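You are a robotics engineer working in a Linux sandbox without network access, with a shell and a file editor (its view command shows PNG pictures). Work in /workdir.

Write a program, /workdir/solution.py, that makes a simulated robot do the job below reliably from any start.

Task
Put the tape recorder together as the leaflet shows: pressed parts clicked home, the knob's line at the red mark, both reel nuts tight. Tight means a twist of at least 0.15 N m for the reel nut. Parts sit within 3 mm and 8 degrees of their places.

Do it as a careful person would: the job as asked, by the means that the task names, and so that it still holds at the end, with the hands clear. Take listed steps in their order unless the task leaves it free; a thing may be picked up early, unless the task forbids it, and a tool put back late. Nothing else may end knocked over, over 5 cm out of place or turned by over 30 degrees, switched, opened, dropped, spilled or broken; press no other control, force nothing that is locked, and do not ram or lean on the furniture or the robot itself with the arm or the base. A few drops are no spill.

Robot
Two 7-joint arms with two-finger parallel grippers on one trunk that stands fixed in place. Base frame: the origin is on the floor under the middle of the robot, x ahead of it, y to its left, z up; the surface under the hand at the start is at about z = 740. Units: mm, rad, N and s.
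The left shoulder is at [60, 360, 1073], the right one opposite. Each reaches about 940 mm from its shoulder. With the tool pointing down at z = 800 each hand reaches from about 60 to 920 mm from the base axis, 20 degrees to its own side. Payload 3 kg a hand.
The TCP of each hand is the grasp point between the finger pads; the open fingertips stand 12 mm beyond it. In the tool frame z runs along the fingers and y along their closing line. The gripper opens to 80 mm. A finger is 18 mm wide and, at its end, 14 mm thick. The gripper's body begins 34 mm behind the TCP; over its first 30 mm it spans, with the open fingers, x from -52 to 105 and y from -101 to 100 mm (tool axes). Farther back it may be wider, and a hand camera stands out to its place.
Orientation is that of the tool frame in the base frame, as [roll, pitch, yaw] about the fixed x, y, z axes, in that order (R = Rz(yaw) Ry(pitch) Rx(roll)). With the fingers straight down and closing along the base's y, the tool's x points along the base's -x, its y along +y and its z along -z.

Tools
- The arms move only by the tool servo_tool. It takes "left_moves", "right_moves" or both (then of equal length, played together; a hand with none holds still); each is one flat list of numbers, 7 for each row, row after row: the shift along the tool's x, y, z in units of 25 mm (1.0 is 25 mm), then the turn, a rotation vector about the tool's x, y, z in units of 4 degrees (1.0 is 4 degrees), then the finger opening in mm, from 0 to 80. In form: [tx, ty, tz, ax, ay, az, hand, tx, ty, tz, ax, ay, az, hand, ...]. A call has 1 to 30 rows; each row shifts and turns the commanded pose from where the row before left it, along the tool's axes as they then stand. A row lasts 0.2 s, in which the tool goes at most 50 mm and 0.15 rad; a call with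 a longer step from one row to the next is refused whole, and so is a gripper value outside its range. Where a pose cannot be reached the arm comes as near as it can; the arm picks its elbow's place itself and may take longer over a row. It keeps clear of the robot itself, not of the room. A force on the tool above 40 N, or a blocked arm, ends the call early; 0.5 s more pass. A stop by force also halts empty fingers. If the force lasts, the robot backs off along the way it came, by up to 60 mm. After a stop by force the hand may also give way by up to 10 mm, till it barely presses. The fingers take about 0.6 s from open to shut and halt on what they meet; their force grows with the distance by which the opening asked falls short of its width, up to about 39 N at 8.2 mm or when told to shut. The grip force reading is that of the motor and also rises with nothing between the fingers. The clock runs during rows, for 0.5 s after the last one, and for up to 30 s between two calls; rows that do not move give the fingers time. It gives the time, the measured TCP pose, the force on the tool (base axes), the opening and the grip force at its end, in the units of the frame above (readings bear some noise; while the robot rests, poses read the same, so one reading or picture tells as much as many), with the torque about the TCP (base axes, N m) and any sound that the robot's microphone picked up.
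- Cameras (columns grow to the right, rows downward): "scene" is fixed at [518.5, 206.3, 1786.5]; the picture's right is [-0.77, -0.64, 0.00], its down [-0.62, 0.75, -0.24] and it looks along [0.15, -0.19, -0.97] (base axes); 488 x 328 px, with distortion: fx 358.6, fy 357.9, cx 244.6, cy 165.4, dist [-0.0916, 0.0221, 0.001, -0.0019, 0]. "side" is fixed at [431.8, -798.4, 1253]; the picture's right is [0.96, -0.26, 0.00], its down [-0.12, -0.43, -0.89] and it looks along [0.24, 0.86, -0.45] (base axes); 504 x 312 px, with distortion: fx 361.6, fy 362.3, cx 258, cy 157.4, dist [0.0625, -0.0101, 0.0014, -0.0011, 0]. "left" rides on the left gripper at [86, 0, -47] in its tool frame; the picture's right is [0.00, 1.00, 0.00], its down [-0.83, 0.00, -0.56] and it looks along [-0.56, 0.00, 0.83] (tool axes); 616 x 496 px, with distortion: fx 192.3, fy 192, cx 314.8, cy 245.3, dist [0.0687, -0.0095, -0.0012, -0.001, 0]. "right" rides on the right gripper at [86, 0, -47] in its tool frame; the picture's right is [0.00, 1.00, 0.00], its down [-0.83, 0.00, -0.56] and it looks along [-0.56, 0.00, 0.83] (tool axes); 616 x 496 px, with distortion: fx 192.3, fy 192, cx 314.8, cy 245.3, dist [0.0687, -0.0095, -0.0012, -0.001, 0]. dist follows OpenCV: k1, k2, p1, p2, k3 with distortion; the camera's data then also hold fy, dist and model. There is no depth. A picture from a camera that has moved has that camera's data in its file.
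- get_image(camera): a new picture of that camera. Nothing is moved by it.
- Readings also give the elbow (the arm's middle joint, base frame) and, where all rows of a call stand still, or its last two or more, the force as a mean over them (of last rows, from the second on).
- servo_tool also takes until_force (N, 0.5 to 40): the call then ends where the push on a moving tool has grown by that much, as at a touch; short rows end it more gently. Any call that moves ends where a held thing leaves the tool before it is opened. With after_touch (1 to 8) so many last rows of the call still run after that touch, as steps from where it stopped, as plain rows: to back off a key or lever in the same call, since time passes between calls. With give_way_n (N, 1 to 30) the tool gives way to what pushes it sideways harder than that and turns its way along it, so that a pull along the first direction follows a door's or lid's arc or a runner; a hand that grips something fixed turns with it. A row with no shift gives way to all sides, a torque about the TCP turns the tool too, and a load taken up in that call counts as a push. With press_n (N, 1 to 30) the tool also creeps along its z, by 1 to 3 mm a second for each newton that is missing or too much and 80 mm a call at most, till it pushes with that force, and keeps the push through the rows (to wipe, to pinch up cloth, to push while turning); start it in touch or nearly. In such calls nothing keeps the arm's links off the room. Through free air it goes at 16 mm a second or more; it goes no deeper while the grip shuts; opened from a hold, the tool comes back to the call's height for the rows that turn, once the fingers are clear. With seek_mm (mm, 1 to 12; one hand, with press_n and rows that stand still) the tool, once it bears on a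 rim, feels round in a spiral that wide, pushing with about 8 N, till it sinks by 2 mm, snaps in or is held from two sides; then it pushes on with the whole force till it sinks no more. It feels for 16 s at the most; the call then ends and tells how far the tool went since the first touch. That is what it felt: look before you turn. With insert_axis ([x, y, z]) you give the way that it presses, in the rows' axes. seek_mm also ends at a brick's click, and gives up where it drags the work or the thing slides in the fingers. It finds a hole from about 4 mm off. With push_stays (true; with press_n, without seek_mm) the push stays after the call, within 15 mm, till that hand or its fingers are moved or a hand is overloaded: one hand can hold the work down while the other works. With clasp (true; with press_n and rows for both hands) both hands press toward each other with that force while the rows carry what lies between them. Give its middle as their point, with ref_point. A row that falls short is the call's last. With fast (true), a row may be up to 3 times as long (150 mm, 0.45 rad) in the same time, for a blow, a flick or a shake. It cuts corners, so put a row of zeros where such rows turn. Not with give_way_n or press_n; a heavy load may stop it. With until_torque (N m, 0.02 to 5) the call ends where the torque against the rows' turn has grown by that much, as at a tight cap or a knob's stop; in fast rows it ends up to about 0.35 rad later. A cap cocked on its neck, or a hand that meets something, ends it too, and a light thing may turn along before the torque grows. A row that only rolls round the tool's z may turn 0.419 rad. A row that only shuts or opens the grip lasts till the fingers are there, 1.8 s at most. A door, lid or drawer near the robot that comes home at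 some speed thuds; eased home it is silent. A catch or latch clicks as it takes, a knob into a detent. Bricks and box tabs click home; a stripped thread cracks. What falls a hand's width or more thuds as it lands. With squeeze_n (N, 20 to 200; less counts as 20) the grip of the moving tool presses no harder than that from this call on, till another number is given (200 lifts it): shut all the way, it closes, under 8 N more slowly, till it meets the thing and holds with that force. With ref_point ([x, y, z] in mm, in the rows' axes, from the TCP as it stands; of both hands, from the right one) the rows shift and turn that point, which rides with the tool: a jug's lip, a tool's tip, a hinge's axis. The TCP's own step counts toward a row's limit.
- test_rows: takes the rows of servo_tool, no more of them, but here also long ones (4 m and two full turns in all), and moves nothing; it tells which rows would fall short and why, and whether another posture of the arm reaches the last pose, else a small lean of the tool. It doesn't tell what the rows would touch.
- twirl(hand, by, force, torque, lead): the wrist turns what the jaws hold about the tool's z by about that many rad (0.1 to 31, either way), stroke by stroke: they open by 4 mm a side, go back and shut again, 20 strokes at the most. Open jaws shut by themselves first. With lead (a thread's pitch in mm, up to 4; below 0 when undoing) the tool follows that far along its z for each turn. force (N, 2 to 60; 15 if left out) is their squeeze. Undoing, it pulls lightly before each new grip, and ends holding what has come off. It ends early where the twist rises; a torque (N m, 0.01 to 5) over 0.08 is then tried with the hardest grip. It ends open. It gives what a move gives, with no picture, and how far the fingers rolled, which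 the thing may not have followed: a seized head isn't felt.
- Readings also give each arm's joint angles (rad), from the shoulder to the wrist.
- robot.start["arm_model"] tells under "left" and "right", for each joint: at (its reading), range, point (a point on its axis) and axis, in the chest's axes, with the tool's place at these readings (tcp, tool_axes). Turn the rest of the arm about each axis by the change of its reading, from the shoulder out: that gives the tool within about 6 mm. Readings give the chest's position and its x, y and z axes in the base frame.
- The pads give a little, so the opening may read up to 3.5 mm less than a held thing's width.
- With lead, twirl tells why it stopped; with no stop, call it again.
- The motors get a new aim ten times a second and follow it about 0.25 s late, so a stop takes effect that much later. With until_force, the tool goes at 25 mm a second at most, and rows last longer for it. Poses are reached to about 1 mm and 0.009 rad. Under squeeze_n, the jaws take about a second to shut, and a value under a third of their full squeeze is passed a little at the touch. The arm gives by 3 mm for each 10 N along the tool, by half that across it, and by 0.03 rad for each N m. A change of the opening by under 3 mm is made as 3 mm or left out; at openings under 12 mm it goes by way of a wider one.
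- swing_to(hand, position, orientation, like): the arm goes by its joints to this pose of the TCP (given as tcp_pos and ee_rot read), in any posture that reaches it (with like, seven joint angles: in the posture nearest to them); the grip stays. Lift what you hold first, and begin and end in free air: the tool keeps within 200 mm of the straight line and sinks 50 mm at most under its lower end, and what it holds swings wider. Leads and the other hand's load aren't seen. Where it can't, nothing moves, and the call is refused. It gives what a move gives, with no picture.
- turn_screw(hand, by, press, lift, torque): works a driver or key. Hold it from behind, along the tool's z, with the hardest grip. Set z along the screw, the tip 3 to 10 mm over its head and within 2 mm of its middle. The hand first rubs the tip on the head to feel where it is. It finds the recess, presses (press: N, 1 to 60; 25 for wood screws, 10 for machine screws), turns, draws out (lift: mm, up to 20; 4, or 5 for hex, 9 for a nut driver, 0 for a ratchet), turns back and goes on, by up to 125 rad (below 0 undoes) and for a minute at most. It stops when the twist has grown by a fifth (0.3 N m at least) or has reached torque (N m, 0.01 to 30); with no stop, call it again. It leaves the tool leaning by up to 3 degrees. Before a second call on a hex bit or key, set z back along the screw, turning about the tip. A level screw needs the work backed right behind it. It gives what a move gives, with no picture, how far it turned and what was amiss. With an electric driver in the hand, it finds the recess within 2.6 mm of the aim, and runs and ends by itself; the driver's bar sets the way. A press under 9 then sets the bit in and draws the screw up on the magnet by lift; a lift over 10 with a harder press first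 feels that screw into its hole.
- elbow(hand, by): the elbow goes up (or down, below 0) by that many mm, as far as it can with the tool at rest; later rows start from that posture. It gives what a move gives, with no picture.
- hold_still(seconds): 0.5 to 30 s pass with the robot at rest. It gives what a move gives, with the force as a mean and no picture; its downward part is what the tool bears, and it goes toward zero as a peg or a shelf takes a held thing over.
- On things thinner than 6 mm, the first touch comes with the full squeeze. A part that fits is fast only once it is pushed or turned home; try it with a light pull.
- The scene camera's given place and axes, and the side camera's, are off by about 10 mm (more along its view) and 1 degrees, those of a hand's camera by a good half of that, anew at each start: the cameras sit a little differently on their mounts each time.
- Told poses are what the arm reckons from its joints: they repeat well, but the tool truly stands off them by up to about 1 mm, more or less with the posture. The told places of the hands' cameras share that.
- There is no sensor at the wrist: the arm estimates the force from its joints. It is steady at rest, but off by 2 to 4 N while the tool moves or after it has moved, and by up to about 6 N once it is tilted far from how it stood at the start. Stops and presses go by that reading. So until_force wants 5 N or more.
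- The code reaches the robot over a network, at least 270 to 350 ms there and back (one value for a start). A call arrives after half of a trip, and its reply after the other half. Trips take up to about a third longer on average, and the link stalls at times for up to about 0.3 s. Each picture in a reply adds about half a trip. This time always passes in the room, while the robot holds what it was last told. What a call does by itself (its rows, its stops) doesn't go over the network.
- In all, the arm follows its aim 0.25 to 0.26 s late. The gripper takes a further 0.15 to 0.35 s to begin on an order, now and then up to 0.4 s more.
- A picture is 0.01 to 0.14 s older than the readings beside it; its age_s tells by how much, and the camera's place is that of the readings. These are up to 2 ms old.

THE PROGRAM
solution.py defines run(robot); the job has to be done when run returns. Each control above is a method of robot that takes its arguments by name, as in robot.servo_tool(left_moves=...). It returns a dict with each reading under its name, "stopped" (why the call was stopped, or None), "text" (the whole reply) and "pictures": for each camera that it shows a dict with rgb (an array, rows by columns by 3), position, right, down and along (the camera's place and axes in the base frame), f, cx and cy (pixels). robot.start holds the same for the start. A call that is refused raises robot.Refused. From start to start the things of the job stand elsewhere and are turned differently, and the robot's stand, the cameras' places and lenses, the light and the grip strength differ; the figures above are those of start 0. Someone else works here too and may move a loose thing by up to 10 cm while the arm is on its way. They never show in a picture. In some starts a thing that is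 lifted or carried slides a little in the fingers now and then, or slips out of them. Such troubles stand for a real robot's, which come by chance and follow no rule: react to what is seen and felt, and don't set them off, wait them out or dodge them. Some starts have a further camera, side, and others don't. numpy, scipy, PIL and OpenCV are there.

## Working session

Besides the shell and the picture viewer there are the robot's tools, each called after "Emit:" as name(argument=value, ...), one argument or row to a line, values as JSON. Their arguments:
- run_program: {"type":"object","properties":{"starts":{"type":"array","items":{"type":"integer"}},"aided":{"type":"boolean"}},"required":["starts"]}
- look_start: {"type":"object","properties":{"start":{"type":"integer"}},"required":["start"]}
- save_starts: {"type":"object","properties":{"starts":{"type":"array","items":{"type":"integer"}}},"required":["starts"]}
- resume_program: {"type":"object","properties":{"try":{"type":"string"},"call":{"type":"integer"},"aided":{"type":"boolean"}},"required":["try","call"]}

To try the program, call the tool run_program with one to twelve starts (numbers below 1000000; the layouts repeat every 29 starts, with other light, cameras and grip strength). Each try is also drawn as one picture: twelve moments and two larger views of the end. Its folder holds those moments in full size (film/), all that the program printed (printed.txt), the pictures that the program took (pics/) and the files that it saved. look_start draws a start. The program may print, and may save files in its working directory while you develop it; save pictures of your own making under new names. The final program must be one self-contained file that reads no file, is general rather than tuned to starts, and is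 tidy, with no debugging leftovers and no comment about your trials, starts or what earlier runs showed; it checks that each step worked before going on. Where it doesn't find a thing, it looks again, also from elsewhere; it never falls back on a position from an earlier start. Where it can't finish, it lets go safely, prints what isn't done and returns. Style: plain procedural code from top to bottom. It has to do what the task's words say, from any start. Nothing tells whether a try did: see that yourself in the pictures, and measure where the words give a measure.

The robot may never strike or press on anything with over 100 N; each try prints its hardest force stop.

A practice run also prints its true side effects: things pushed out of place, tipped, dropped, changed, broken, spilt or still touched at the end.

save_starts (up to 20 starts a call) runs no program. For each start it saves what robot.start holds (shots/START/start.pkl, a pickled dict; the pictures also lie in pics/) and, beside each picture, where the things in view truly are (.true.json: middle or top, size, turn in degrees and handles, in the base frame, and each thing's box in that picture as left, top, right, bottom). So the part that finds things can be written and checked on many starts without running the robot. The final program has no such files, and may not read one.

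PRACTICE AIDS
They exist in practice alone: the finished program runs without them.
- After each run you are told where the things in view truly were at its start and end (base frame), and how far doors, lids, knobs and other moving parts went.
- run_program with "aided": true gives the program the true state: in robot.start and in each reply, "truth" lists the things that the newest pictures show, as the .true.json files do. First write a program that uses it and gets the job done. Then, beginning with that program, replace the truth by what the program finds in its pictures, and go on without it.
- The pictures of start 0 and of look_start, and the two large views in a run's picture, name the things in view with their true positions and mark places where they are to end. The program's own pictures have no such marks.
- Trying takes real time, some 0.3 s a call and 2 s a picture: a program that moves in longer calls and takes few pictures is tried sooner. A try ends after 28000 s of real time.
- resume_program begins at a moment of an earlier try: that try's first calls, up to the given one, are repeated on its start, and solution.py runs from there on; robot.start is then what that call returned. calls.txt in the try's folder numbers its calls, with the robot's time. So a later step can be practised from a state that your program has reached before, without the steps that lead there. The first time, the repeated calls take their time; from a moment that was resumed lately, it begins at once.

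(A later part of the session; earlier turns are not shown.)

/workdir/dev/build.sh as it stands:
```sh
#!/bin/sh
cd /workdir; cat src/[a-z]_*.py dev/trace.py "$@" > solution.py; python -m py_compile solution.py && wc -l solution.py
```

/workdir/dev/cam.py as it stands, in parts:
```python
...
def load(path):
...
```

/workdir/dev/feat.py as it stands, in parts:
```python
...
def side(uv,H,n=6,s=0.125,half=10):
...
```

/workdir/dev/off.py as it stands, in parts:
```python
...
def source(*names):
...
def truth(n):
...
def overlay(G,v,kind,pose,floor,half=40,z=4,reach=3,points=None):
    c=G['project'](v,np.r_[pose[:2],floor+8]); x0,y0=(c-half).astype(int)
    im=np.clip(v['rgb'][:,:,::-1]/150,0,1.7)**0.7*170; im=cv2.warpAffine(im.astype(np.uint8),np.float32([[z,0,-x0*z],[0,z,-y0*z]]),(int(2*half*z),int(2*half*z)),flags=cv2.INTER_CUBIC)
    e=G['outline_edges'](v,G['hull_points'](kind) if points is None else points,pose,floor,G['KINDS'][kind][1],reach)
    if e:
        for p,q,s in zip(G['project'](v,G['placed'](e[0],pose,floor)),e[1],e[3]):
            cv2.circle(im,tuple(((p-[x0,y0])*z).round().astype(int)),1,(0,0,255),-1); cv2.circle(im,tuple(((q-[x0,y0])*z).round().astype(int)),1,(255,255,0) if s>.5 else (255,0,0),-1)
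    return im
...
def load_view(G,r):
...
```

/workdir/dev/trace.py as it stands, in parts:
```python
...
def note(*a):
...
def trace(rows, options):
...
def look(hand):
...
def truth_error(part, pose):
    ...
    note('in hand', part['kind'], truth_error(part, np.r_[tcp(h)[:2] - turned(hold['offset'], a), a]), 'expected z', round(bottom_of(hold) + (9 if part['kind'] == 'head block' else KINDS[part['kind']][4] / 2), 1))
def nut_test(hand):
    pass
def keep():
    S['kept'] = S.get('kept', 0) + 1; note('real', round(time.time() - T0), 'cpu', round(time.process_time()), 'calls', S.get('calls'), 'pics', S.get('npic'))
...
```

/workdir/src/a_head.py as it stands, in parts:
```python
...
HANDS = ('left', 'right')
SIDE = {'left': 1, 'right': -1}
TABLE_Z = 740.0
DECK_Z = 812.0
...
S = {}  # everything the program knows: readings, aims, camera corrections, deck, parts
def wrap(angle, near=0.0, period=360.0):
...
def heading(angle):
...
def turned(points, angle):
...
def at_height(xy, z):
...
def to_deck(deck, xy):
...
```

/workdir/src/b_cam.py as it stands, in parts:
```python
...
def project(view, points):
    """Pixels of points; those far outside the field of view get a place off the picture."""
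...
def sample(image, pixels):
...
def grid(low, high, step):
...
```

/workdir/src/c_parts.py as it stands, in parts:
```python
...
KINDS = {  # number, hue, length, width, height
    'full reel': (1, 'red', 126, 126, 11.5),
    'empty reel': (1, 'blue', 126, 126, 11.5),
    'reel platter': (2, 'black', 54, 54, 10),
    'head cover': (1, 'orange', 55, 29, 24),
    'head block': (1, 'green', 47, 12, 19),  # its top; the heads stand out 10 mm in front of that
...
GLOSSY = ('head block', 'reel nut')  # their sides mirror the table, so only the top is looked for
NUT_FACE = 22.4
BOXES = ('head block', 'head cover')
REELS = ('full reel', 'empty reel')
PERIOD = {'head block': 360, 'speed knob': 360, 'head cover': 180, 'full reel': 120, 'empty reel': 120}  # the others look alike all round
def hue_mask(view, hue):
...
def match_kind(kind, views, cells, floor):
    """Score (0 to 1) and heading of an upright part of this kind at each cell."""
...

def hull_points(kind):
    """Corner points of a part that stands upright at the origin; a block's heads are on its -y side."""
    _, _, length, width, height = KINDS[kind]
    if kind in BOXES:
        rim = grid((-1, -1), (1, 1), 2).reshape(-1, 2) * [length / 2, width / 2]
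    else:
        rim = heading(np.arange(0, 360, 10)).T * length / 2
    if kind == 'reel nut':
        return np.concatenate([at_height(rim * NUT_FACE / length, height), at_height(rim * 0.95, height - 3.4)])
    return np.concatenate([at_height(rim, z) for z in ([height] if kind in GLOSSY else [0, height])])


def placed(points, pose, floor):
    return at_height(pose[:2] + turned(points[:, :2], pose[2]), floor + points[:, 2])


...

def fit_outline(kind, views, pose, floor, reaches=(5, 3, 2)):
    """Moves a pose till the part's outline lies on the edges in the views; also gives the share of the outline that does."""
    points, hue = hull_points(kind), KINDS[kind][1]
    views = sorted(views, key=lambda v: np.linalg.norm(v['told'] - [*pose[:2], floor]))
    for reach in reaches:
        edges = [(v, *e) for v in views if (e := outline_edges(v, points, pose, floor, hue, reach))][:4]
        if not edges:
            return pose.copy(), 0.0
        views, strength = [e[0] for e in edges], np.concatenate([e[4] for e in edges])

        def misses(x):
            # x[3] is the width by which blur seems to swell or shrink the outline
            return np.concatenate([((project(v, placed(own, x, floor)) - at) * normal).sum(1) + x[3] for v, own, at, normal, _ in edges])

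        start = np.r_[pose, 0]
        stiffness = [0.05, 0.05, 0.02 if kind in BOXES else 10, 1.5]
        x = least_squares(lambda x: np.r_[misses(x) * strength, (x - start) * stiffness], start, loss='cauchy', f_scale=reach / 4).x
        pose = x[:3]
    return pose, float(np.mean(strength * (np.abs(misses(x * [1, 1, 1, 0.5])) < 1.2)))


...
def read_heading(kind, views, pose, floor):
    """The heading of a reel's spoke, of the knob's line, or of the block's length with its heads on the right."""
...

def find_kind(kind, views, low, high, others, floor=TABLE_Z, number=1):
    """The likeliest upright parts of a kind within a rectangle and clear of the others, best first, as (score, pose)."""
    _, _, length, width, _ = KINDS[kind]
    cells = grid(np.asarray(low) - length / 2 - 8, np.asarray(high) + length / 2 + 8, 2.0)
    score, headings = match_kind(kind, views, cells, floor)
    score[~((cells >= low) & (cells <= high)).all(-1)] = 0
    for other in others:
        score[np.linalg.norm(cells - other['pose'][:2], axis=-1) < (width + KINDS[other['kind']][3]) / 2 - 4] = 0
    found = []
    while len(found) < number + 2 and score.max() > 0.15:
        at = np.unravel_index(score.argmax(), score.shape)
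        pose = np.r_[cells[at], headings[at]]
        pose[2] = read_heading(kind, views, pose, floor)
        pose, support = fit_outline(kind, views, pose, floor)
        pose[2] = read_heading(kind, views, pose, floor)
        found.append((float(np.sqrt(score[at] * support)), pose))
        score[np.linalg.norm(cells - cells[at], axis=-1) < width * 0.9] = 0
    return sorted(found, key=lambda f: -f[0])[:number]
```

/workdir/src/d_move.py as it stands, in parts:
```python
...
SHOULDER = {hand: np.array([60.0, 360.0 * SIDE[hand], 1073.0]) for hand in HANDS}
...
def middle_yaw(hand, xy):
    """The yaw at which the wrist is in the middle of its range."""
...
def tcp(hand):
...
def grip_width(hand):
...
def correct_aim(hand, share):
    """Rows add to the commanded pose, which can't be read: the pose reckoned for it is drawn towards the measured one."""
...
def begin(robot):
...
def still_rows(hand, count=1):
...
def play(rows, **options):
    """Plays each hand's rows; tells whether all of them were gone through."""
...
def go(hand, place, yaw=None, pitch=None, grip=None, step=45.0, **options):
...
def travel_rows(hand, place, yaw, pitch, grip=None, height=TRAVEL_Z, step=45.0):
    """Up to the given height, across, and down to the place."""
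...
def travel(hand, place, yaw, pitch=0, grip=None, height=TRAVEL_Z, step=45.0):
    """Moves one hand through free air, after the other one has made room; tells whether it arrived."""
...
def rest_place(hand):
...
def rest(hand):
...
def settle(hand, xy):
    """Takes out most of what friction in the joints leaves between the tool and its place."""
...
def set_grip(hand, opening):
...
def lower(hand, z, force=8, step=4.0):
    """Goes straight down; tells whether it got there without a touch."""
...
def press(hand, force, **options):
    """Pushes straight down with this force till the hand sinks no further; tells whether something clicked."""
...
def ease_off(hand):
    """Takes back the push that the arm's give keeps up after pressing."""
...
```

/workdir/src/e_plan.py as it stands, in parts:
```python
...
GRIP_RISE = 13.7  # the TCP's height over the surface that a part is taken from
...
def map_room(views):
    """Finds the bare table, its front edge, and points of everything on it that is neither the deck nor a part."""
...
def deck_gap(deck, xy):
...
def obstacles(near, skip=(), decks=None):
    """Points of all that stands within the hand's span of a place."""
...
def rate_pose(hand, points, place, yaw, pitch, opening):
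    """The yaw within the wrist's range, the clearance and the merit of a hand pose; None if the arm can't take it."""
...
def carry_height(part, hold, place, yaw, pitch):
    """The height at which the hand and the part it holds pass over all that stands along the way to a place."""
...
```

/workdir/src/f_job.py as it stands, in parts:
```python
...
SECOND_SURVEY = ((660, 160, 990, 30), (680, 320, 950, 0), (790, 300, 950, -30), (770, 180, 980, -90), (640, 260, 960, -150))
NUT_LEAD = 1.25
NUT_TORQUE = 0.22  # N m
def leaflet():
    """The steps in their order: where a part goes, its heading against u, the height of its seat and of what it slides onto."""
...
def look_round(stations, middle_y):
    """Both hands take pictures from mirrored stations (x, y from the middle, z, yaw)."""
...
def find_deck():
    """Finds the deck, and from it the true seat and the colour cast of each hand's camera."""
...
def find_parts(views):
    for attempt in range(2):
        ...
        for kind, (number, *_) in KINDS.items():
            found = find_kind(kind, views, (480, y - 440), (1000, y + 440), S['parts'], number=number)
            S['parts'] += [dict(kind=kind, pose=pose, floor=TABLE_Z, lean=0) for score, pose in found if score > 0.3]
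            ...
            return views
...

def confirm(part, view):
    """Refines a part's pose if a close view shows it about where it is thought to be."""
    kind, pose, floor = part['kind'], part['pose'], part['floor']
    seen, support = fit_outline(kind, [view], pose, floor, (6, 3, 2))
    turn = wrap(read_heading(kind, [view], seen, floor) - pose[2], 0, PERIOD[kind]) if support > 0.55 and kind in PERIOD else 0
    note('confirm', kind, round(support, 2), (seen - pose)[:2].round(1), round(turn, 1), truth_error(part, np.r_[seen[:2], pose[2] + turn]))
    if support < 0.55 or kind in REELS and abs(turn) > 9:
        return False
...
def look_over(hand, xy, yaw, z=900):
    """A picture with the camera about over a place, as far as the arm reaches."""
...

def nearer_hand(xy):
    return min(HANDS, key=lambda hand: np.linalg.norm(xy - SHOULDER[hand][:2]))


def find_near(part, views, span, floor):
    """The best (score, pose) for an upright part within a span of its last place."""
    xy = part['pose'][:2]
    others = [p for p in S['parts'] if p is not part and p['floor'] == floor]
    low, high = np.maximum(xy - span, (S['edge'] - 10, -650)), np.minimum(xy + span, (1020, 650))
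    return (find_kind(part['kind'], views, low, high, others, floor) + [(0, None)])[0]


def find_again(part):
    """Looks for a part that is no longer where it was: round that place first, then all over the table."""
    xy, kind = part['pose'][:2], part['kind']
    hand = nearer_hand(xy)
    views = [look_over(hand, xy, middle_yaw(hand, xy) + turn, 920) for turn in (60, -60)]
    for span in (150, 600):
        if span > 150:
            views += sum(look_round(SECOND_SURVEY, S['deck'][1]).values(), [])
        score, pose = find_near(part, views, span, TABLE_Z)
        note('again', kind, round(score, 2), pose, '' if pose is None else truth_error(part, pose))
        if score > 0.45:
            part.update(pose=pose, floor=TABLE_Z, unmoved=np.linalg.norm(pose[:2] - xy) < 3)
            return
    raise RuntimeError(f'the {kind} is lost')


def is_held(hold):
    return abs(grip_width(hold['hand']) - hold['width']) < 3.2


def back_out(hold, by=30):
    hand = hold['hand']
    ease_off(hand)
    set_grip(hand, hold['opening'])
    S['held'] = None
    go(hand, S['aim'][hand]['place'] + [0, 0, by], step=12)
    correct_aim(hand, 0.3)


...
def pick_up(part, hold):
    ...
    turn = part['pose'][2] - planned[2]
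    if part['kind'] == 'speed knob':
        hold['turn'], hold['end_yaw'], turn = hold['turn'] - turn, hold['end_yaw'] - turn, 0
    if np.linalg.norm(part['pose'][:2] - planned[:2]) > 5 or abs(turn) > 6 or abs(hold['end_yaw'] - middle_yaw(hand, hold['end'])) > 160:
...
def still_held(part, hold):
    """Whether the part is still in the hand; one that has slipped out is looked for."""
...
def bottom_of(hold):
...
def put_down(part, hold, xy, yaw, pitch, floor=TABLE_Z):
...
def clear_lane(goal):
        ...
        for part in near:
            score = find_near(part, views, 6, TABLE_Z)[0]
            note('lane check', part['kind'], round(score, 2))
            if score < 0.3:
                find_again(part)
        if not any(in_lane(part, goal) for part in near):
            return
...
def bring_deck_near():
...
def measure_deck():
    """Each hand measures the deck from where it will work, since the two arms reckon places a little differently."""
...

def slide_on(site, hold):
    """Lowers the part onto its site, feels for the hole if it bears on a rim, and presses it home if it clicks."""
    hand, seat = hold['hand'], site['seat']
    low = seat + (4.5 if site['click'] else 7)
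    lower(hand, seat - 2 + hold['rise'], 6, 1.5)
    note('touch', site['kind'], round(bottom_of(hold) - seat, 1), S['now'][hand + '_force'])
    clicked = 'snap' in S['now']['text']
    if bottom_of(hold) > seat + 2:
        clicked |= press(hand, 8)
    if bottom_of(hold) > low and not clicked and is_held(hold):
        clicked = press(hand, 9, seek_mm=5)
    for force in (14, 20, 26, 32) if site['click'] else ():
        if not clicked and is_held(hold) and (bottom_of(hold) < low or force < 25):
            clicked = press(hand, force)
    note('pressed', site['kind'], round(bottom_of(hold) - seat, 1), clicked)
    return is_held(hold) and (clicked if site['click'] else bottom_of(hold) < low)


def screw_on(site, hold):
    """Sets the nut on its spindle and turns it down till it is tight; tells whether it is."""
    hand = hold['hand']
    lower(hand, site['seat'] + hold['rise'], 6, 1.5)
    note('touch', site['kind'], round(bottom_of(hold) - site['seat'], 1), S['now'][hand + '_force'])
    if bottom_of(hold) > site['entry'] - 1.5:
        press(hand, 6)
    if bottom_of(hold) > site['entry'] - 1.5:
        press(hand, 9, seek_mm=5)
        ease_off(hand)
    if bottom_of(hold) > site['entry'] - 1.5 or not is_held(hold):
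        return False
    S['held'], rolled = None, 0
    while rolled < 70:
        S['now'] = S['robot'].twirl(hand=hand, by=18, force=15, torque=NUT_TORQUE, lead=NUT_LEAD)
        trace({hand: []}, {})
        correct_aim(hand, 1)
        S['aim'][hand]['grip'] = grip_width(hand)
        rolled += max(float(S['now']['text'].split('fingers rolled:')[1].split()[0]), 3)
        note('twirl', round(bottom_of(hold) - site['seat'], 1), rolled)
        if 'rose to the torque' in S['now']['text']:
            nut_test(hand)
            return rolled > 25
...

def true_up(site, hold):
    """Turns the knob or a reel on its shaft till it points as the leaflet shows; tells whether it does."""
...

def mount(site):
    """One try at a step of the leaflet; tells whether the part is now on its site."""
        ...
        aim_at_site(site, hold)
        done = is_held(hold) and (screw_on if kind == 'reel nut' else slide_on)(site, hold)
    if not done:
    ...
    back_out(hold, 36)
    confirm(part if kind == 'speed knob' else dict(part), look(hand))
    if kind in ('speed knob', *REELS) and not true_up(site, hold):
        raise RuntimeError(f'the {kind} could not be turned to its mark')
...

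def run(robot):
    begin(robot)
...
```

View /workdir/dev/m.png

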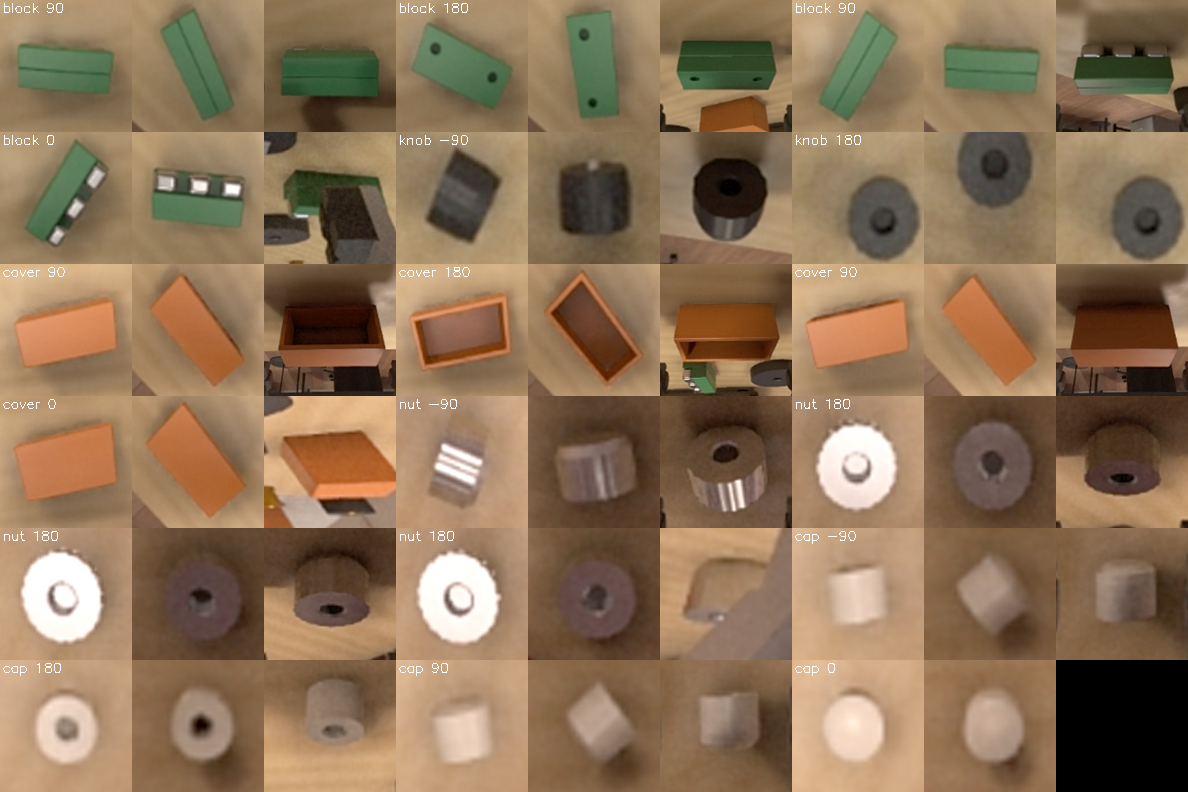

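```bash
cd /workdir && python - <<'E'
import re
p='src/c_parts.py'; s=open(p).read()
old=s[s.index('def hull_points(kind):'):s.index('def placed(')]
new='''def leaned(points, kind, lean):
    """Points of an upright part after it has tipped about its own x axis; at +90 its top points to -y."""
    _, _, _, width, height = KINDS[kind]
    width = BLOCK_BASE if kind == 'head block' else width
    turn = Rotation.from_euler('x', lean, degrees=True)
    return turn.apply(points - np.array([0, 0, height / 2])) + [0, 0, (width if lean % 180 else height) / 2]


def hull_points(kind, lean):
    """Corner points of a part that stands at the origin; an upright block's heads are on its -y side."""
    _, _, length, width, height = KINDS[kind]
    if kind in BOXES:
        rim = grid((-1, -1), (1, 1), 2).reshape(-1, 2) * [length / 2, (BLOCK_BASE if kind == 'head block' and lean else width) / 2]
    else:
        rim = heading(np.arange(0, 360, 10)).T * length / 2
    if kind == 'reel nut' and not lean:
        return np.concatenate([at_height(rim * NUT_FACE / length, height), at_height(rim * 0.95, height - 3.4)])
    points = leaned(np.concatenate([at_height(rim, z) for z in (0, height)]), kind, lean)
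    return points[points[:, 2] > 10] if kind in GLOSSY and (kind in BOXES or lean == 180) else points


'''
s=s.replace(old,new)
s=s.replace("NUT_FACE = 22.4\n","NUT_FACE = 22.4\nBLOCK_BASE = 21\n")
s=s.replace("def fit_outline(kind, views, pose, floor, reaches=(5, 3, 2)):","def fit_outline(kind, views, pose, floor, reaches=(5, 3, 2), lean=0):")
s=s.replace("points, hue = hull_points(kind), KINDS[kind][1]","points, hue = hull_points(kind, lean), KINDS[kind][1]")
s=s.replace("0.02 if kind in BOXES else 10, 1.5]","0.02 if kind in BOXES or lean % 180 else 10, 1.5]")
open(p,'w').write(s)
E
sed -i "s/G\['hull_points'\](kind) if/G['hull_points'](kind,0) if/" dev/off.py
cat > dev/v9.py <<'E'
from off import *
G=source(*'abc'); S=G['S']
L=pickle.load(open('/workdir/dev/tipped.pkl','rb')); rng=np.random.default_rng(0)
for e in L:
    V=[load_view(G,r) for r in e['recs'][:2]]; k=e['kind']; xy=e['pose'][:2]
    cells=G['grid'](xy-60,xy+60,2.); sc,hd=G['match_kind'](k,V,cells,740.); at=np.unravel_index(sc.argmax(),sc.shape); c=cells[at]
    out='%s %d match %.2f at %s |'%(k,e['lean'],sc.max(),c-xy)
    if np.linalg.norm(c-xy)>8: c=xy+2
    for lean in (0,180,90):
        hs=[hd[at]] if k in G['BOXES'] else range(0,180,30) if lean==90 else [0]
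        p,s=max((G['fit_outline'](k,V,np.r_[c,h],740.,(6,4,2),lean) for h in hs),key=lambda f:f[1])
        out+=' %d: %.2f %s'%(lean,s,np.r_[p[:2]-xy,G['wrap'](p[2]-e['yaw'],0,180) if lean==90 or k in G['BOXES'] else 0].round())
    print(out)
E
python dev/v9.py
```

```text
head block 90 match 0.24 at [0. 0.] | 0: 0.44 [ 3. -2. -1.] 180: 0.39 [ 1.  0. -0.] 90: 0.97 [ 0. -1. -0.]
head block 180 match 0.22 at [ 4. -2.] | 0: 0.70 [ 4. -3. -0.] 180: 0.92 [ 0. -0. -0.] 90: 0.44 [ 1. -1. -0.]
head block 90 match 0.27 at [0. 0.] | 0: 0.01 [ 1. -3. -1.] 180: 0.47 [-0. -0. -0.] 90: 0.93 [ 0. -1. -0.]
head block 0 match 0.97 at [-4. -2.] | 0: 0.85 [-4. -3. -0.] 180: 0.59 [-1. -1. -1.] 90: 0.59 [-1. -1.  1.]
speed knob -90 match 1.00 at [0. 2.] | 0: 0.61 [-0. -0.  0.] 180: 0.61 [-0. -0.  0.] 90: 0.94 [ 0. -0. -1.]
speed knob 180 match 0.97 at [-8.  0.] | 0: 0.99 [-9. -1.  0.] 180: 0.99 [-9. -1.  0.] 90: 0.49 [-10.  -1.  90.]
head cover 90 match 1.02 at [0. 0.] | 0: 0.15 [1. 2. 0.] 180: 0.15 [1. 2. 0.] 90: 0.94 [0. 0. 0.]
head cover 180 match 0.66 at [ 0. -2.] | 0: 0.94 [ 1. -0.  0.] 180: 0.94 [ 1. -0.  0.] 90: 0.15 [-0. -1. -2.]
head cover 90 match 1.02 at [0. 0.] | 0: 0.22 [1. 2. 0.] 180: 0.22 [1. 2. 0.] 90: 0.78 [ 1. -0.  0.]
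head cover 0 match 1.05 at [0. 0.] | 0: 0.99 [-0.  1.  0.] 180: 0.99 [-0.  1.  0.] 90: 0.16 [-1.  0. -1.]
reel nut -90 match 0.95 at [2. 0.] | 0: 0.20 [4. 0. 0.] 180: 0.18 [ 2. -1.  0.] 90: 0.57 [ 2.  1. -0.]
reel nut 180 match 0.64 at [0. 0.] | 0: 0.54 [1. 1. 0.] 180: 0.96 [0. 1. 0.] 90: 0.51 [ 0.  1. 66.]
reel nut 180 match 0.61 at [0. 2.] | 0: 0.53 [1. 2. 0.] 180: 0.92 [0. 1. 0.] 90: 0.55 [  1.   1. -17.]
reel nut 180 match 0.65 at [0. 2.] | 0: 0.48 [1. 1. 0.] 180: 0.92 [0. 1. 0.] 90: 0.55 [ 0.  1. 23.]
roller cap -90 match 1.00 at [0. 0.] | 0: 0.79 [1. 0. 0.] 180: 0.79 [1. 0. 0.] 90: 0.79 [0. 0. 0.]
roller cap 180 match 0.97 at [60. 16.] | 0: 0.93 [0. 1. 0.] 180: 0.93 [0. 1. 0.] 90: 0.82 [  0.   1. -15.]
roller cap 90 match 1.00 at [60. 16.] | 0: 0.74 [-0.  1.  0.] 180: 0.74 [-0.  1.  0.] 90: 0.77 [-0.  1. -2.]
roller cap 0 match 0.99 at [0. 0.] | 0: 0.89 [1. 1. 0.] 180: 0.89 [1. 1. 0.] 90: 0.81 [  1.   1. -74.]
pinch roller 0 match 0.86 at [2. 0.] | 0: 0.91 [ 0. -0.  0.] 180: 0.91 [ 0. -0.  0.] 90: 0.43 [  0.  -5. -85.]
pinch roller 0 match 0.88 at [0. 0.] | 0: 0.91 [0. 1. 0.] 180: 0.91 [0. 1. 0.] 90: 0.43 [  2.  -4. -88.]
```

```bash
cd /workdir && python - <<'E'
p='src/c_parts.py'; s=open(p).read()
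old=s[s.index('def find_kind('):]
new='''def likely_places(kind, views, low, high, others, floor, number):
    """Where a part of this kind shows best within a rectangle and clear of the others, as (score, rough pose)."""
    _, _, length, width, _ = KINDS[kind]
    cells = grid(np.asarray(low) - length / 2 - 8, np.asarray(high) + length / 2 + 8, 2.0)
    score, headings = match_kind(kind, views, cells, floor)
    score *= ((cells >= low) & (cells <= high)).all(-1) & ((deck_gap(S['deck'], cells) < 0) == (floor > TABLE_Z))
    for other in others:
        if other['floor'] + KINDS[other['kind']][4] > floor + 1:
            score[np.linalg.norm(cells - other['pose'][:2], axis=-1) < (width + KINDS[other['kind']][3]) / 2 - 4] = 0
    places = []
    while len(places) < number and score.max() > 0.1:
        at = np.unravel_index(score.argmax(), score.shape)
        places.append((float(score[at]), np.r_[cells[at], headings[at]]))
        score[np.linalg.norm(cells - cells[at], axis=-1) < max(width, 0.6 * length) * 0.9] = 0
    return places


def fit_upright(kind, views, pose, floor):
    pose, support = fit_outline(kind, views, np.r_[pose[:2], read_heading(kind, views, pose, floor)], floor)
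    return np.r_[pose[:2], read_heading(kind, views, pose, floor)], support


def find_kind(kind, views, low, high, others, number=1):
    """The likeliest upright parts of a kind on the table, best first, as (score, pose)."""
    found = []
    for score, rough in likely_places(kind, views, low, high, others, TABLE_Z, number + 2):
        pose, support = fit_upright(kind, views, rough, TABLE_Z)
        found.append((np.sqrt(score * support), pose))
    return sorted(found, key=lambda f: -f[0])[:number]


def underside_shows(kind, views, pose, floor, lean):
    """Whether the views show the dark hollow or holes of a part's underside where this stance would have them."""
    length, ring = KINDS[kind][2], heading(np.arange(0, 360, 20)).T
    if kind == 'head cover':
        hole, rim = 6 * ring, np.concatenate([grid((-20, -13.5), (20, 13.5), 4.5)[:, side] for side in (0, -1)])
    else:
        middles = ((-16, 0), (16, 0)) if kind == 'head block' else ((0, 0),)
        hole = np.concatenate([np.add(middle, r * ring) for middle in middles for r in (0.5, 1.5, min(length / 7, 3))])
        rim = (6 if kind == 'head block' else 0.36 * length) * ring
    depths = []
    for view in views:
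        hole_shade, rim_shade = (sample(hue_mask(view, 'dark'), project(view, placed(leaned(at_height(xy, 0), kind, lean), pose, floor)))
                                 for xy in (hole, rim))
        depths.append(np.percentile(hole_shade, 85) - np.median(rim_shade))
    note('underside', kind, lean, np.round(depths, 2))
    return np.mean(depths) > 0.2


def read_stance(kind, views, rough, floor):
    """How a part that may have fallen stands: (support, pose, lean), with a lean of 90 for one that lies on either side."""
    pose, support = fit_upright(kind, views, rough, floor)
    stances = [(support, pose, 0)]
    if kind in HOLLOW:
        pose, support = fit_outline(kind, views, rough, floor, lean=180)
        stances.append((support + (0.1 if underside_shows(kind, views, pose, floor, 180) else -0.1), pose, 180))
    if KINDS[kind][2] < 3 * KINDS[kind][4]:
        for angle in [rough[2]] if kind in BOXES else range(0, 180, 30):
            pose, support = fit_outline(kind, views, np.r_[rough[:2], angle], floor, (7, 4, 2), 90)
            stances.append((support, pose, 90))
    note('stances', kind, [(round(s, 2), l) for s, _, l in stances])
    return max(stances, key=lambda stance: stance[0])
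'''
s=s.replace(old,new)
s=s.replace("BOXES = (","HOLLOW = ('head block', 'head cover', 'speed knob', 'reel nut', 'roller cap')  # the others are alike above and below\nBOXES = (",1)
open(p,'w').write(s)
E
cat > dev/v9.py <<'E'
from off import *
G=source(*'abce'); S=G['S']; G['note']=lambda *a:print('   ',*a)
L=pickle.load(open('/workdir/dev/tipped.pkl','rb'))
for e in L:
    V=[load_view(G,r) for r in e['recs'][:2]]; k=e['kind']; xy=e['pose'][:2]
    c=G['likely_places'](k,V,xy-20,xy+20,[],740.,1)[0]
    s,p,lean=G['read_stance'](k,V,c[1],740.); print(k,e['lean'],'->',lean,round(s,2),p-e['pose'])
    if e['lean']%180 and len(e['recs'])>2:
        v=load_view(G,e['recs'][2]); d=G['turned'](v['told'][:2]-p[:2],-e['pose'][2]); facing=90 if d[1]>0 else -90
        p2,s2=G['fit_outline'](k,[v],np.r_[p[:2],G['wrap'](p[2],e['pose'][2],180)],740.,(6,3,2),90)
        print('  close',round(s2,2),p2-e['pose'],'underside faces camera:',facing==e['lean'],G['underside_shows'](k,[v],p2,740.,facing))
E
python dev/v9.py | grep -v stances
```

```text
    underside head block 180 [0.17 0.22]
head block 90 -> 90 0.94 [  0.05  -0.7  179.81]
    underside head block -90 [0.04]
  close 0.99 [ 0.31 -0.36 -0.2 ] underside faces camera: False False
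    underside head block 180 [0.54 0.44]
head block 180 -> 180 1.04 [  0.09  -0.13 179.85]
    underside head block 180 [0.22 0.08]
head block 90 -> 90 0.91 [  0.18  -0.7  360.92]
    underside head block -90 [0.17]
  close 1.0 [-0.87 -1.42  0.75] underside faces camera: False False
    underside head block 180 [0.19 0.  ]
head block 0 -> 0 0.86 [ -3.5   -2.79 358.9 ]
    underside speed knob 180 [-0.29 -0.3 ]
speed knob -90 -> 90 0.94 [ 0.02 -0.07 -3.61]
    underside speed knob -90 [0.66]
  close 0.97 [ 1.92 -0.13 -2.53] underside faces camera: True True
    underside speed knob 180 [0.69 0.69]
speed knob 180 -> 180 1.09 [ -9.28  -1.09 230.  ]
    underside head cover 180 [-0.14  0.  ]
head cover 90 -> 90 0.95 [  0.49   0.1  180.21]
    underside head cover 90 [1.07]
  close 0.72 [-0.78 -0.38  2.96] underside faces camera: True True
    underside head cover 180 [0.39 0.81]
head cover 180 -> 180 1.04 [  0.6   -0.34 180.03]
    underside head cover 180 [-0.33  0.09]
head cover 90 -> 90 0.81 [  1.1   -0.08 360.06]
    underside head cover -90 [-0.16]
  close 0.69 [ 0.19 -0.36 -4.83] underside faces camera: False False
    underside head cover 180 [-0.04  0.08]
head cover 0 -> 0 0.97 [ -0.01   0.57 360.42]
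    underside reel nut 180 [-0.73 -0.11]
reel nut -90 -> 90 0.56 [1.48 0.93 6.21]
    underside reel nut -90 [1.21]
  close 0.72 [ 1.5  -0.46  7.03] underside faces camera: True True
    underside reel nut 180 [0.33 0.74]
reel nut 180 -> 180 1.06 [  0.5   0.9 -90. ]
    underside reel nut 180 [0.35 0.77]
reel nut 180 -> 180 1.02 [  0.48   1.06 -90.  ]
    underside reel nut 180 [0.29 0.44]
reel nut 180 -> 180 1.04 [  0.31   1.08 -90.  ]
    underside roller cap 180 [-0.13 -0.08]
roller cap -90 -> 90 0.83 [0.34 0.23 2.39]
    underside roller cap 90 [0.04]
  close 0.79 [0.24 1.01 4.34] underside faces camera: False False
    underside roller cap 180 [0.58 1.28]
roller cap 180 -> 180 1.04 [  0.15   0.89 -90.  ]
    underside roller cap 180 [-0.11 -0.13]
roller cap 90 -> 90 0.79 [-0.35  1.21  2.31]
    underside roller cap 90 [-0.06]
  close 0.69 [0.34 0.78 4.68] underside faces camera: True False
    underside roller cap 180 [-0.05 -0.03]
roller cap 0 -> 0 0.89 [  0.82   0.72 -90.  ]
pinch roller 0 -> 0 0.92 [  0.49  -0.01 170.  ]
pinch roller 0 -> 0 0.91 [  0.42   0.52 170.  ]
```

```bash
cd /workdir && python - <<'E'
p='src/f_job.py'; s=open(p).read()
old=s[s.index('def nearer_hand('):s.index('def is_held(')]
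new='''def nearer_hand(xy):
    return min(HANDS, key=lambda hand: np.linalg.norm(xy - SHOULDER[hand][:2]))


def look_close(part, xy, floor, yaws, beyond=50):
    """A picture of a place from as low as there is room for, with one of these yaws and the TCP so far beyond the place."""
    points, first = obstacles(xy, [part]), nearer_hand(xy)
    for hand in (first, HANDS[first == 'left']):
        for z in np.arange(floor + 55, 925, 15):
            for yaw in yaws:
                place = at_height(xy + beyond * heading(yaw), z)
                rating = rate_pose(hand, points, place, yaw, 0, 80)
                if rating and rating[1] > 15 and travel(hand, place, rating[0], 0, 80):
                    return look(hand)
    return look_over(first, xy, yaws[0])


def places_near(part, views, span, floors):
    """The likeliest places of a part within a span of its last one, best first, as (score, rough pose, floor)."""
    xy, others = part['pose'][:2], [p for p in S['parts'] if p is not part]
    low, high = np.maximum(xy - span, (S['edge'] - 10, -650)), np.minimum(xy + span, (1020, 650))
    places = [(*place, floor) for floor in floors for place in likely_places(part['kind'], views, low, high, others, floor, 3)]
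    return sorted(places, key=lambda place: -place[0])[:3]


def examine(part, rough, floor):
    """Looks closely at a place; if the part is there, takes down how it stands."""
    kind, xy = part['kind'], rough[:2]
    middle = middle_yaw(nearer_hand(xy), xy)
    if kind in REELS:
        views = [look_over(nearer_hand(xy), xy, middle + turn, floor + 130) for turn in (60, -60)]
    else:
        views = [look_close(part, xy, floor, middle + side * np.array([60, 90, 120])) for side in (1, -1)]
    support, pose, lean = read_stance(kind, views, rough, floor)
    note('examined', kind, round(support, 2), pose, floor, lean, truth_error(part, pose))
    if support < 0.5:
        return False
    if lean == 90 and kind in HOLLOW:
        view = look_close(part, pose[:2], floor, pose[2] + np.array([90, -90]), -10)
        lean = 90 if turned(view['told'][:2] - pose[:2], -pose[2])[1] > 0 else -90
        lean *= 1 if underside_shows(kind, [view], pose, floor, lean) else -1
    part.update(pose=pose, floor=floor, lean=lean, unmoved=np.linalg.norm(pose[:2] - part['pose'][:2]) < 3)
    return True


def find_again(part):
    """Looks for a part that is no longer where it was: round that place first, then all over the table and the deck."""
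    xy = part['pose'][:2]
    hand = nearer_hand(xy)
    views = [look_over(hand, xy, middle_yaw(hand, xy) + turn, 930) for turn in (60, -60)]
    for span in (150, 600):
        if span > 150:
            views += sum(look_round(SECOND_SURVEY, S['deck'][1]).values(), [])
        places = places_near(part, views, span, {TABLE_Z, DECK_Z, part['site']['seat']})
        note('places', part['kind'], [(round(s, 2), p.round(), f) for s, p, f in places])
        if any(examine(part, rough, floor) for _, rough, floor in places):
            return
    raise RuntimeError(f"the {part['kind']} is lost")


'''
s=s.replace(old,new)
s=s.replace("""    kind, pose, floor = part['kind'], part['pose'], part['floor']
    seen, support = fit_outline(kind, [view], pose, floor, (6, 3, 2))
    turn = wrap(read_heading(kind, [view], seen, floor) - pose[2], 0, PERIOD[kind]) if support > 0.55 and kind in PERIOD else 0
""","""    kind, pose, floor = part['kind'], part['pose'], part['floor']
    seen, support = fit_outline(kind, [view], pose, floor, (6, 3, 2), part['lean'])
    keyed = support > 0.55 and kind in PERIOD and not part['lean']
    turn = wrap(read_heading(kind, [view], seen, floor) - pose[2], 0, PERIOD[kind]) if keyed else 0
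""")
s=s.replace("""            score = find_near(part, views, 6, TABLE_Z)[0]
            note('lane check', part['kind'], round(score, 2))
            if score < 0.3:
                find_again(part)
""","""            if not any(score > 0.3 for score, _ in find_kind(part['kind'], views, part['pose'][:2] - 6, part['pose'][:2] + 6, [])):
                note('lane check', part['kind'])
                find_again(part)
""")
s=s.replace("find_kind(kind, views, (480, y - 440), (1000, y + 440), S['parts'], number=number)","find_kind(kind, views, (480, y - 440), (1000, y + 440), S['parts'], number)")
s=s.replace("""    if part['kind'] == 'speed knob':
        hold['turn']""","""    if part['kind'] == 'speed knob' and not part['lean']:
        hold['turn']""")
# reels
old=s[s.index('def slide_on('):s.index('def true_up(')]
new='''def slide_on(site, hold):
    """Lowers the part onto its site, feels for the hole if it bears on a rim, and presses it home if it clicks."""
    hand, seat = hold['hand'], site['seat']
    low = seat + (4.5 if site['click'] else 7)
    lower(hand, seat - 2 + hold['rise'], 6, 1.5)
    note('touch', site['kind'], round(bottom_of(hold) - seat, 1), S['now'][hand + '_force'])
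    clicked = 'snap' in S['now']['text']
    if bottom_of(hold) > seat + 2:
        clicked |= press(hand, 8)
    if bottom_of(hold) > low and not clicked and is_held(hold):
        clicked = press(hand, 9, seek_mm=5)
    for force in (14, 20, 26, 32) if site['click'] else ():
        if not clicked and is_held(hold) and (bottom_of(hold) < low or force < 25):
            clicked = press(hand, force)
    note('pressed', site['kind'], round(bottom_of(hold) - seat, 1), clicked)
    return is_held(hold) and (clicked if site['click'] else bottom_of(hold) < low)


def thread_reel(site, hold):
    """A reel held by its rim tips over under a push, so it feels for its spindle with light touches, most likely places first."""
    hand = hold['hand']
    middle, z = tcp(hand)[:2], S['aim'][hand]['place'][2]
    offsets = 1.7 * grid((-2, -2), (2, 2), 1).reshape(-1, 2) @ [[1, 0], [0.5, 0.87]]
    for offset in sorted(offsets, key=lambda o: np.hypot(*(o * [1, 1.4])))[:19]:
        xy = middle + turned(offset, S['aim'][hand]['yaw'])
        go(hand, at_height(xy, z))
        settle(hand, xy)
        lower(hand, site['seat'] - 1 + hold['rise'], 6, 1.5)
        note('peck', offset, round(site['entry'] - bottom_of(hold), 1))
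        if bottom_of(hold) < site['entry'] - 7 or not is_held(hold):
            lower(hand, site['seat'] - 1 + hold['rise'], 6, 1.5)
            return is_held(hold)
        go(hand, at_height(S['aim'][hand]['place'][:2], z), step=4)
    return False


def screw_on(site, hold):
    """Sets the nut on its spindle and turns it down till it is tight; tells whether it is."""
    hand = hold['hand']
    lower(hand, site['seat'] + hold['rise'], 6, 1.5)
    note('touch', site['kind'], round(bottom_of(hold) - site['seat'], 1), S['now'][hand + '_force'])
    if bottom_of(hold) > site['entry'] - 1.5:
        press(hand, 6)
    if bottom_of(hold) > site['entry'] - 1.5:
        press(hand, 9, seek_mm=5)
        ease_off(hand)
    if bottom_of(hold) > site['entry'] - 1.5 or not is_held(hold):
        return False
    S['held'], rolled, place = None, 0, tcp(hand)
    while rolled < 60:
        S['now'] = S['robot'].twirl(hand=hand, by=15, force=15, torque=nut_torque(), lead=NUT_LEAD)
        trace({hand: []}, {})
        correct_aim(hand, 1)
        S['aim'][hand]['grip'] = grip_width(hand)
        rolled += max(S['now']['fingers rolled'], 3)
        note('twirl', round(bottom_of(hold) - site['seat'], 1), rolled)
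        if 'rose to the torque' in S['now']['text']:
            nut_test(hand, site)
            return rolled > 25
        go(hand, at_height(place[:2], max(place[2] - NUT_LEAD * rolled / (2 * np.pi), site['seat'] + GRIP_RISE + 1)))
    nut_test(hand, site)
    return False


'''
s=s.replace(old,new)
s=s.replace("(screw_on if kind == 'reel nut' else slide_on)(site, hold)","(screw_on if kind == 'reel nut' else thread_reel if kind in REELS else slide_on)(site, hold)")
s=s.replace("""    confirm(part if kind == 'speed knob' else dict(part), look(hand))
    if kind in ('speed knob', *REELS)""","""    if not (site['click'] or kind == 'reel nut' or is_seated(site, hand)):
        find_again(part)
        return False
    if kind == 'speed knob':
        confirm(part, look(hand))
    if kind in ('speed knob', *REELS)""")
s=s.replace('''def mount(site):''','''def is_seated(site, hand):
    """Whether a close view, or else two from above, show the part on its site."""
    part, xy = site['part'], site['part']['pose'][:2]
    for attempt in range(2):
        views = [look_over(hand, xy, middle_yaw(hand, xy) + turn, 930) for turn in (60, -60)] if attempt else [look(hand)]
        pose, support = fit_outline(part['kind'], views, part['pose'], site['seat'])
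        note('seated', part['kind'], round(support, 2), pose[:2] - xy, truth_error(part, pose))
        if support > 0.55 and np.linalg.norm(pose[:2] - xy) < 3:
            return True
    return False


def mount(site):''')
old=s[s.index('def run(robot):'):]
new='''def let_go():
    """Sets down what the hand still holds at the place that it was taken from."""
    part, hold = S['held']
    try:
        put_down(part, hold, hold['start'], hold['start_yaw'], hold['pitch'], hold['floor'])
    except (RuntimeError, S['robot'].Refused):
        if S['held']:
            lower(hold['hand'], TABLE_Z + hold['rise'], 6)
            back_out(hold)


def run(robot):
    begin(robot)
    S['sites'] = leaflet()
    try:
        map_room(find_parts(find_deck()))
        give_sites()
        keep()
        bring_deck_near()
        measure_deck()
        assemble()
    except (RuntimeError, robot.Refused) as trouble:
        note('STOPPED', trouble)
        print('Stopped:', trouble)
        if S['held']:
            let_go()
    for hand in HANDS:
        rest(hand)
    missing = [site['kind'] for site in S['sites'] if not site.get('done')]
    print('Not done: ' + ', '.join(missing) if missing else 'The tape recorder is put together.')
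'''
s=s.replace(old,new)
open(p,'w').write(s)

p='dev/trace.py'; s=open(p).read()
s=s.replace("def nut_test(hand):\n    pass\n","def nut_test(hand, site):\n    pass\ndef nut_torque():\n    return NUT_TORQUE\n")
open(p,'w').write(s)
E
cat > dev/x_nut.py <<'E'
def true_of(kind, xy):
    return min([t for t in S['truth'] or [] if t['name'] == kind], key=lambda t: np.hypot(*(xy - t['centre'][:2])), default=None)
def nut_torque():
    return (0.22, 0.4)[S.get('nuts', 0) % 2]
def nut_test(hand, site):
    S['nuts'] = S.get('nuts', 0) + 1; xy = site['part']['pose'][:2] * 0 + tcp(hand)[:2]; robot = S['robot']
    def yaw():
        r = robot.get_image(camera=hand); S['truth'] = r.get('truth'); S['npic'] += 1
        with open('views.pkl', 'ab') as f: pickle.dump(dict(t=S['now']['time'], camera=hand, now={k: x for k, x in S['now'].items() if k.startswith(hand)}, truth=S['truth'], mount=dict(S['mount']), white=dict(S['white']), deck=S.get('deck'), decks=dict(S['decks'])), f)
        t = true_of('reel nut', xy); return t and (t['yaw'], t['centre'][2])
    def sweep(grip, name):
        out, ys = [], [yaw()]
        S['now'] = robot.servo_tool(**{hand + '_moves': ([0] * 6 + [grip]) * 6}, squeeze_n=200); y0 = S['now'][hand + '_ee_rot'][2]; tot = 0
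        note('NUT', name, 'w', grip_width(hand), 'gf', S['now'][hand + '_grip_force'], 'z', tcp(hand)[2], 'yaw', round(np.degrees(y0), 1))
        for i, d in enumerate([1] * 4 + [2] * 12):
            tot += d
            S['now'] = robot.servo_tool(**{hand + '_moves': [0, 0, 0, 0, 0, d / 4, grip]})
            out.append(S['now'][hand + '_ft_torque'][2])
            if 'heard' in S['now']['text'] or 'crack' in S['now']['text']: note('SOUND', S['now']['text'][-200:])
            if grip == 0 and i % 4 == 3: ys.append(yaw())
        note('NUT', name, 'T', np.array(out), 'mean', round(np.mean(out[4:]), 3), 'yaws', ys)
        S['now'] = robot.servo_tool(**{hand + '_moves': ([0] * 6 + [38]) * 6})
        S['now'] = robot.servo_tool(**{hand + '_moves': [0, 0, 0, 0, 0, -tot / 16, 38] * 4 + [0, 0, 0, 0, 0, -0.5, 38, 0, 0, 0, 0, 0, 0.5, 38]})
    sweep(38, 'open'); sweep(0, 'shut'); sweep(0, 'shut'); 
    correct_aim(hand, 1); S['aim'][hand]['grip'] = 38
E
cat > dev/x_drop.py <<'E'
RNG = np.random.default_rng(5)
def injecting():
    return S.get('inject')
_carry = carry
def carry(part, hold, xy, yaw, pitch, bottom):
    kind, hand = part['kind'], hold['hand']; n = part.get('drops', 0)
    to_site = bottom > DECK_Z + 15
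    chance = 0 if not injecting() or kind in REELS or pitch or hold['pitch'] or n >= 1 + (kind == 'reel nut') else 1 if to_site and KINDS[kind][1] == 'plain' else 0.6 if to_site and hold['floor'] == TABLE_Z else 0.1
    if RNG.random() >= chance:
        return _carry(part, hold, xy, yaw, pitch, bottom)
    part['drops'] = n + 1
    place = at_height(xy + turned(hold['offset'], yaw - hold['turn']), bottom + hold['rise'])
    if np.linalg.norm(S['aim'][HANDS[hand == 'left']]['place'] - rest_place(HANDS[hand == 'left'])) > 30: rest(HANDS[hand == 'left'])
    start = S['aim'][hand]['place'].copy(); y0 = S['aim'][hand]['yaw']; height = max(carry_height(part, hold, place, yaw, pitch), place[2])
    share = RNG.uniform(0.7, 0.92) if KINDS[kind][1] == 'plain' and to_site else RNG.uniform(0.2, 0.9)
    rows = travel_rows(hand, at_height(start[:2] + share * (place - start)[:2], height), y0 + share * (yaw - y0), 0, height=height, step=36)[:-1]
    for r in rows[-2:]: r[6] = hold['opening']
    S['aim'][hand]['grip'] = hold['opening']
    play({hand: rows + still_rows(hand, 2)}); set_grip(hand, 0); note('INJECTED', kind, tcp(hand), 'uv', to_deck(S['deck'], tcp(hand)[:2]).round())
    return still_held(part, hold)
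_find_again = find_again
def find_again(part):
    kind, before = part['kind'], part['pose'][:2].copy(); ok = True
    try:
        _find_again(part)
    except RuntimeError:
        ok = False
    def free(t): return t['name'] == kind and not any(p is not part and p['kind'] == kind and np.hypot(*(p['pose'][:2] - t['centre'][:2])) < 6 for p in S['parts'])
    ts = [t for t in S['truth'] or [] if free(t)]
    if not ts and not ok:
        for hand in HANDS:
            look_over(hand, np.array([680, 150 * SIDE[hand] + S['deck'][1]]), 0, 1000); ts += [t for t in S['truth'] or [] if free(t)]
    if not ts:
        note('ORACLE none', kind, ok)
        if not ok: raise RuntimeError('lost')
        return
    t = ts[0]; floor = t['foot_top_z'][0]; floor = TABLE_Z if floor < 745 else DECK_Z if abs(floor - DECK_Z) < 2 else floor
    good = ok and np.hypot(*(part['pose'][:2] - t['centre'][:2])) < (7 if kind == 'head block' else 4) and abs(part['floor'] - floor) < 3 and (abs(abs(part['lean']) - t['tilt']) < 25 or kind not in HOLLOW and t['tilt'] > 160 and part['lean'] == 0)
    note('ORACLE', 'good' if good else 'BAD', kind, 'truth', t['centre'], t['yaw'], t['tilt'], floor, 'mine', ok, part['pose'], part['lean'], part['floor'])
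    if not good and injecting():
        rough = np.r_[t['centre'][:2], t['yaw']]; examine(part, rough, floor); lean = int(round(t['tilt'] / 90) * 90) % (360 if kind in HOLLOW else 180)
        if abs(part['lean']) != lean or np.hypot(*(part['pose'][:2] - rough[:2])) > 6:
            part.update(pose=true_pose(t) if lean == 0 else rough, floor=floor, lean=lean)
        part['unmoved'] = True
    elif not ok: raise RuntimeError('lost')
def true_pose(t):
    k = t['name']; c = np.array(t['centre'][:2], float) + (4.5 * heading(t['yaw'] + 90) if k == 'head block' else 0)
    return np.r_[c, t['yaw'] + (90 if k in ('speed knob', *REELS) else 0)]
_screw = screw_on
def screw_on(site, hold):
    if not injecting(): return _screw(site, hold)
    lower(hold['hand'], site['seat'] + hold['rise'], 6, 1.5); return True
_give = give_sites
def give_sites():
    _give(); S['inject'] = S['deck'][1] > INJECT_OVER and heading(S['deck'][2] + 90)[0] > 0; note('inject', S['inject'], S['deck'])
def assemble():
    for site in S['sites']:
        keep()
        try:
            site['done'] = any(mount(site) for _ in range(10))
        except RuntimeError as e:
            note('SITE FAILED', site['kind'], e)
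            if not injecting() or S['held']: raise
        if S['now']['time'] > 2100 and injecting(): return
E
python - <<'E'
import sys; sys.path.insert(0,'/workdir/dev')
from off import *
print([(n,[(t['centre'][1],t['yaw']) for t in truth(n) if t['name']=='tape recorder'][0]) for n in range(29)])
E
```

```text
[(0, (5.0, -90.0)), (1, (26.0, -97.0)), (2, (-31.0, -94.0)), (3, (13.0, -90.0)), (4, (8.0, -98.0)), (5, (65.0, -89.0)), (6, (-29.0, -91.0)), (7, (-55.0, 92.0)), (8, (115.0, -88.0)), (9, (-48.0, -91.0)), (10, (79.0, -93.0)), (11, (106.0, -88.0)), (12, (19.0, -90.0)), (13, (7.0, -87.0)), (14, (49.0, -94.0)), (15, (1.0, -94.0)), (16, (10.0, -90.0)), (17, (9.0, -87.0)), (18, (-31.0, -89.0)), (19, (19.0, -90.0)), (20, (78.0, -84.0)), (21, (-24.0, -83.0)), (22, (68.0, -93.0)), (23, (95.0, -87.0)), (24, (7.0, -91.0)), (25, (72.0, -92.0)), (26, (-93.0, -95.0)), (27, (-44.0, -89.0)), (28, (67.0, -93.0))]
```

```bash
cd /workdir && echo "INJECT_OVER = 60" >> dev/x_drop.py && dev/build.sh dev/x_nut.py dev/x_drop.py && python dev/dry.py
```

```text
1662 solution.py
undefined set()
unused {'snapshot'}
```

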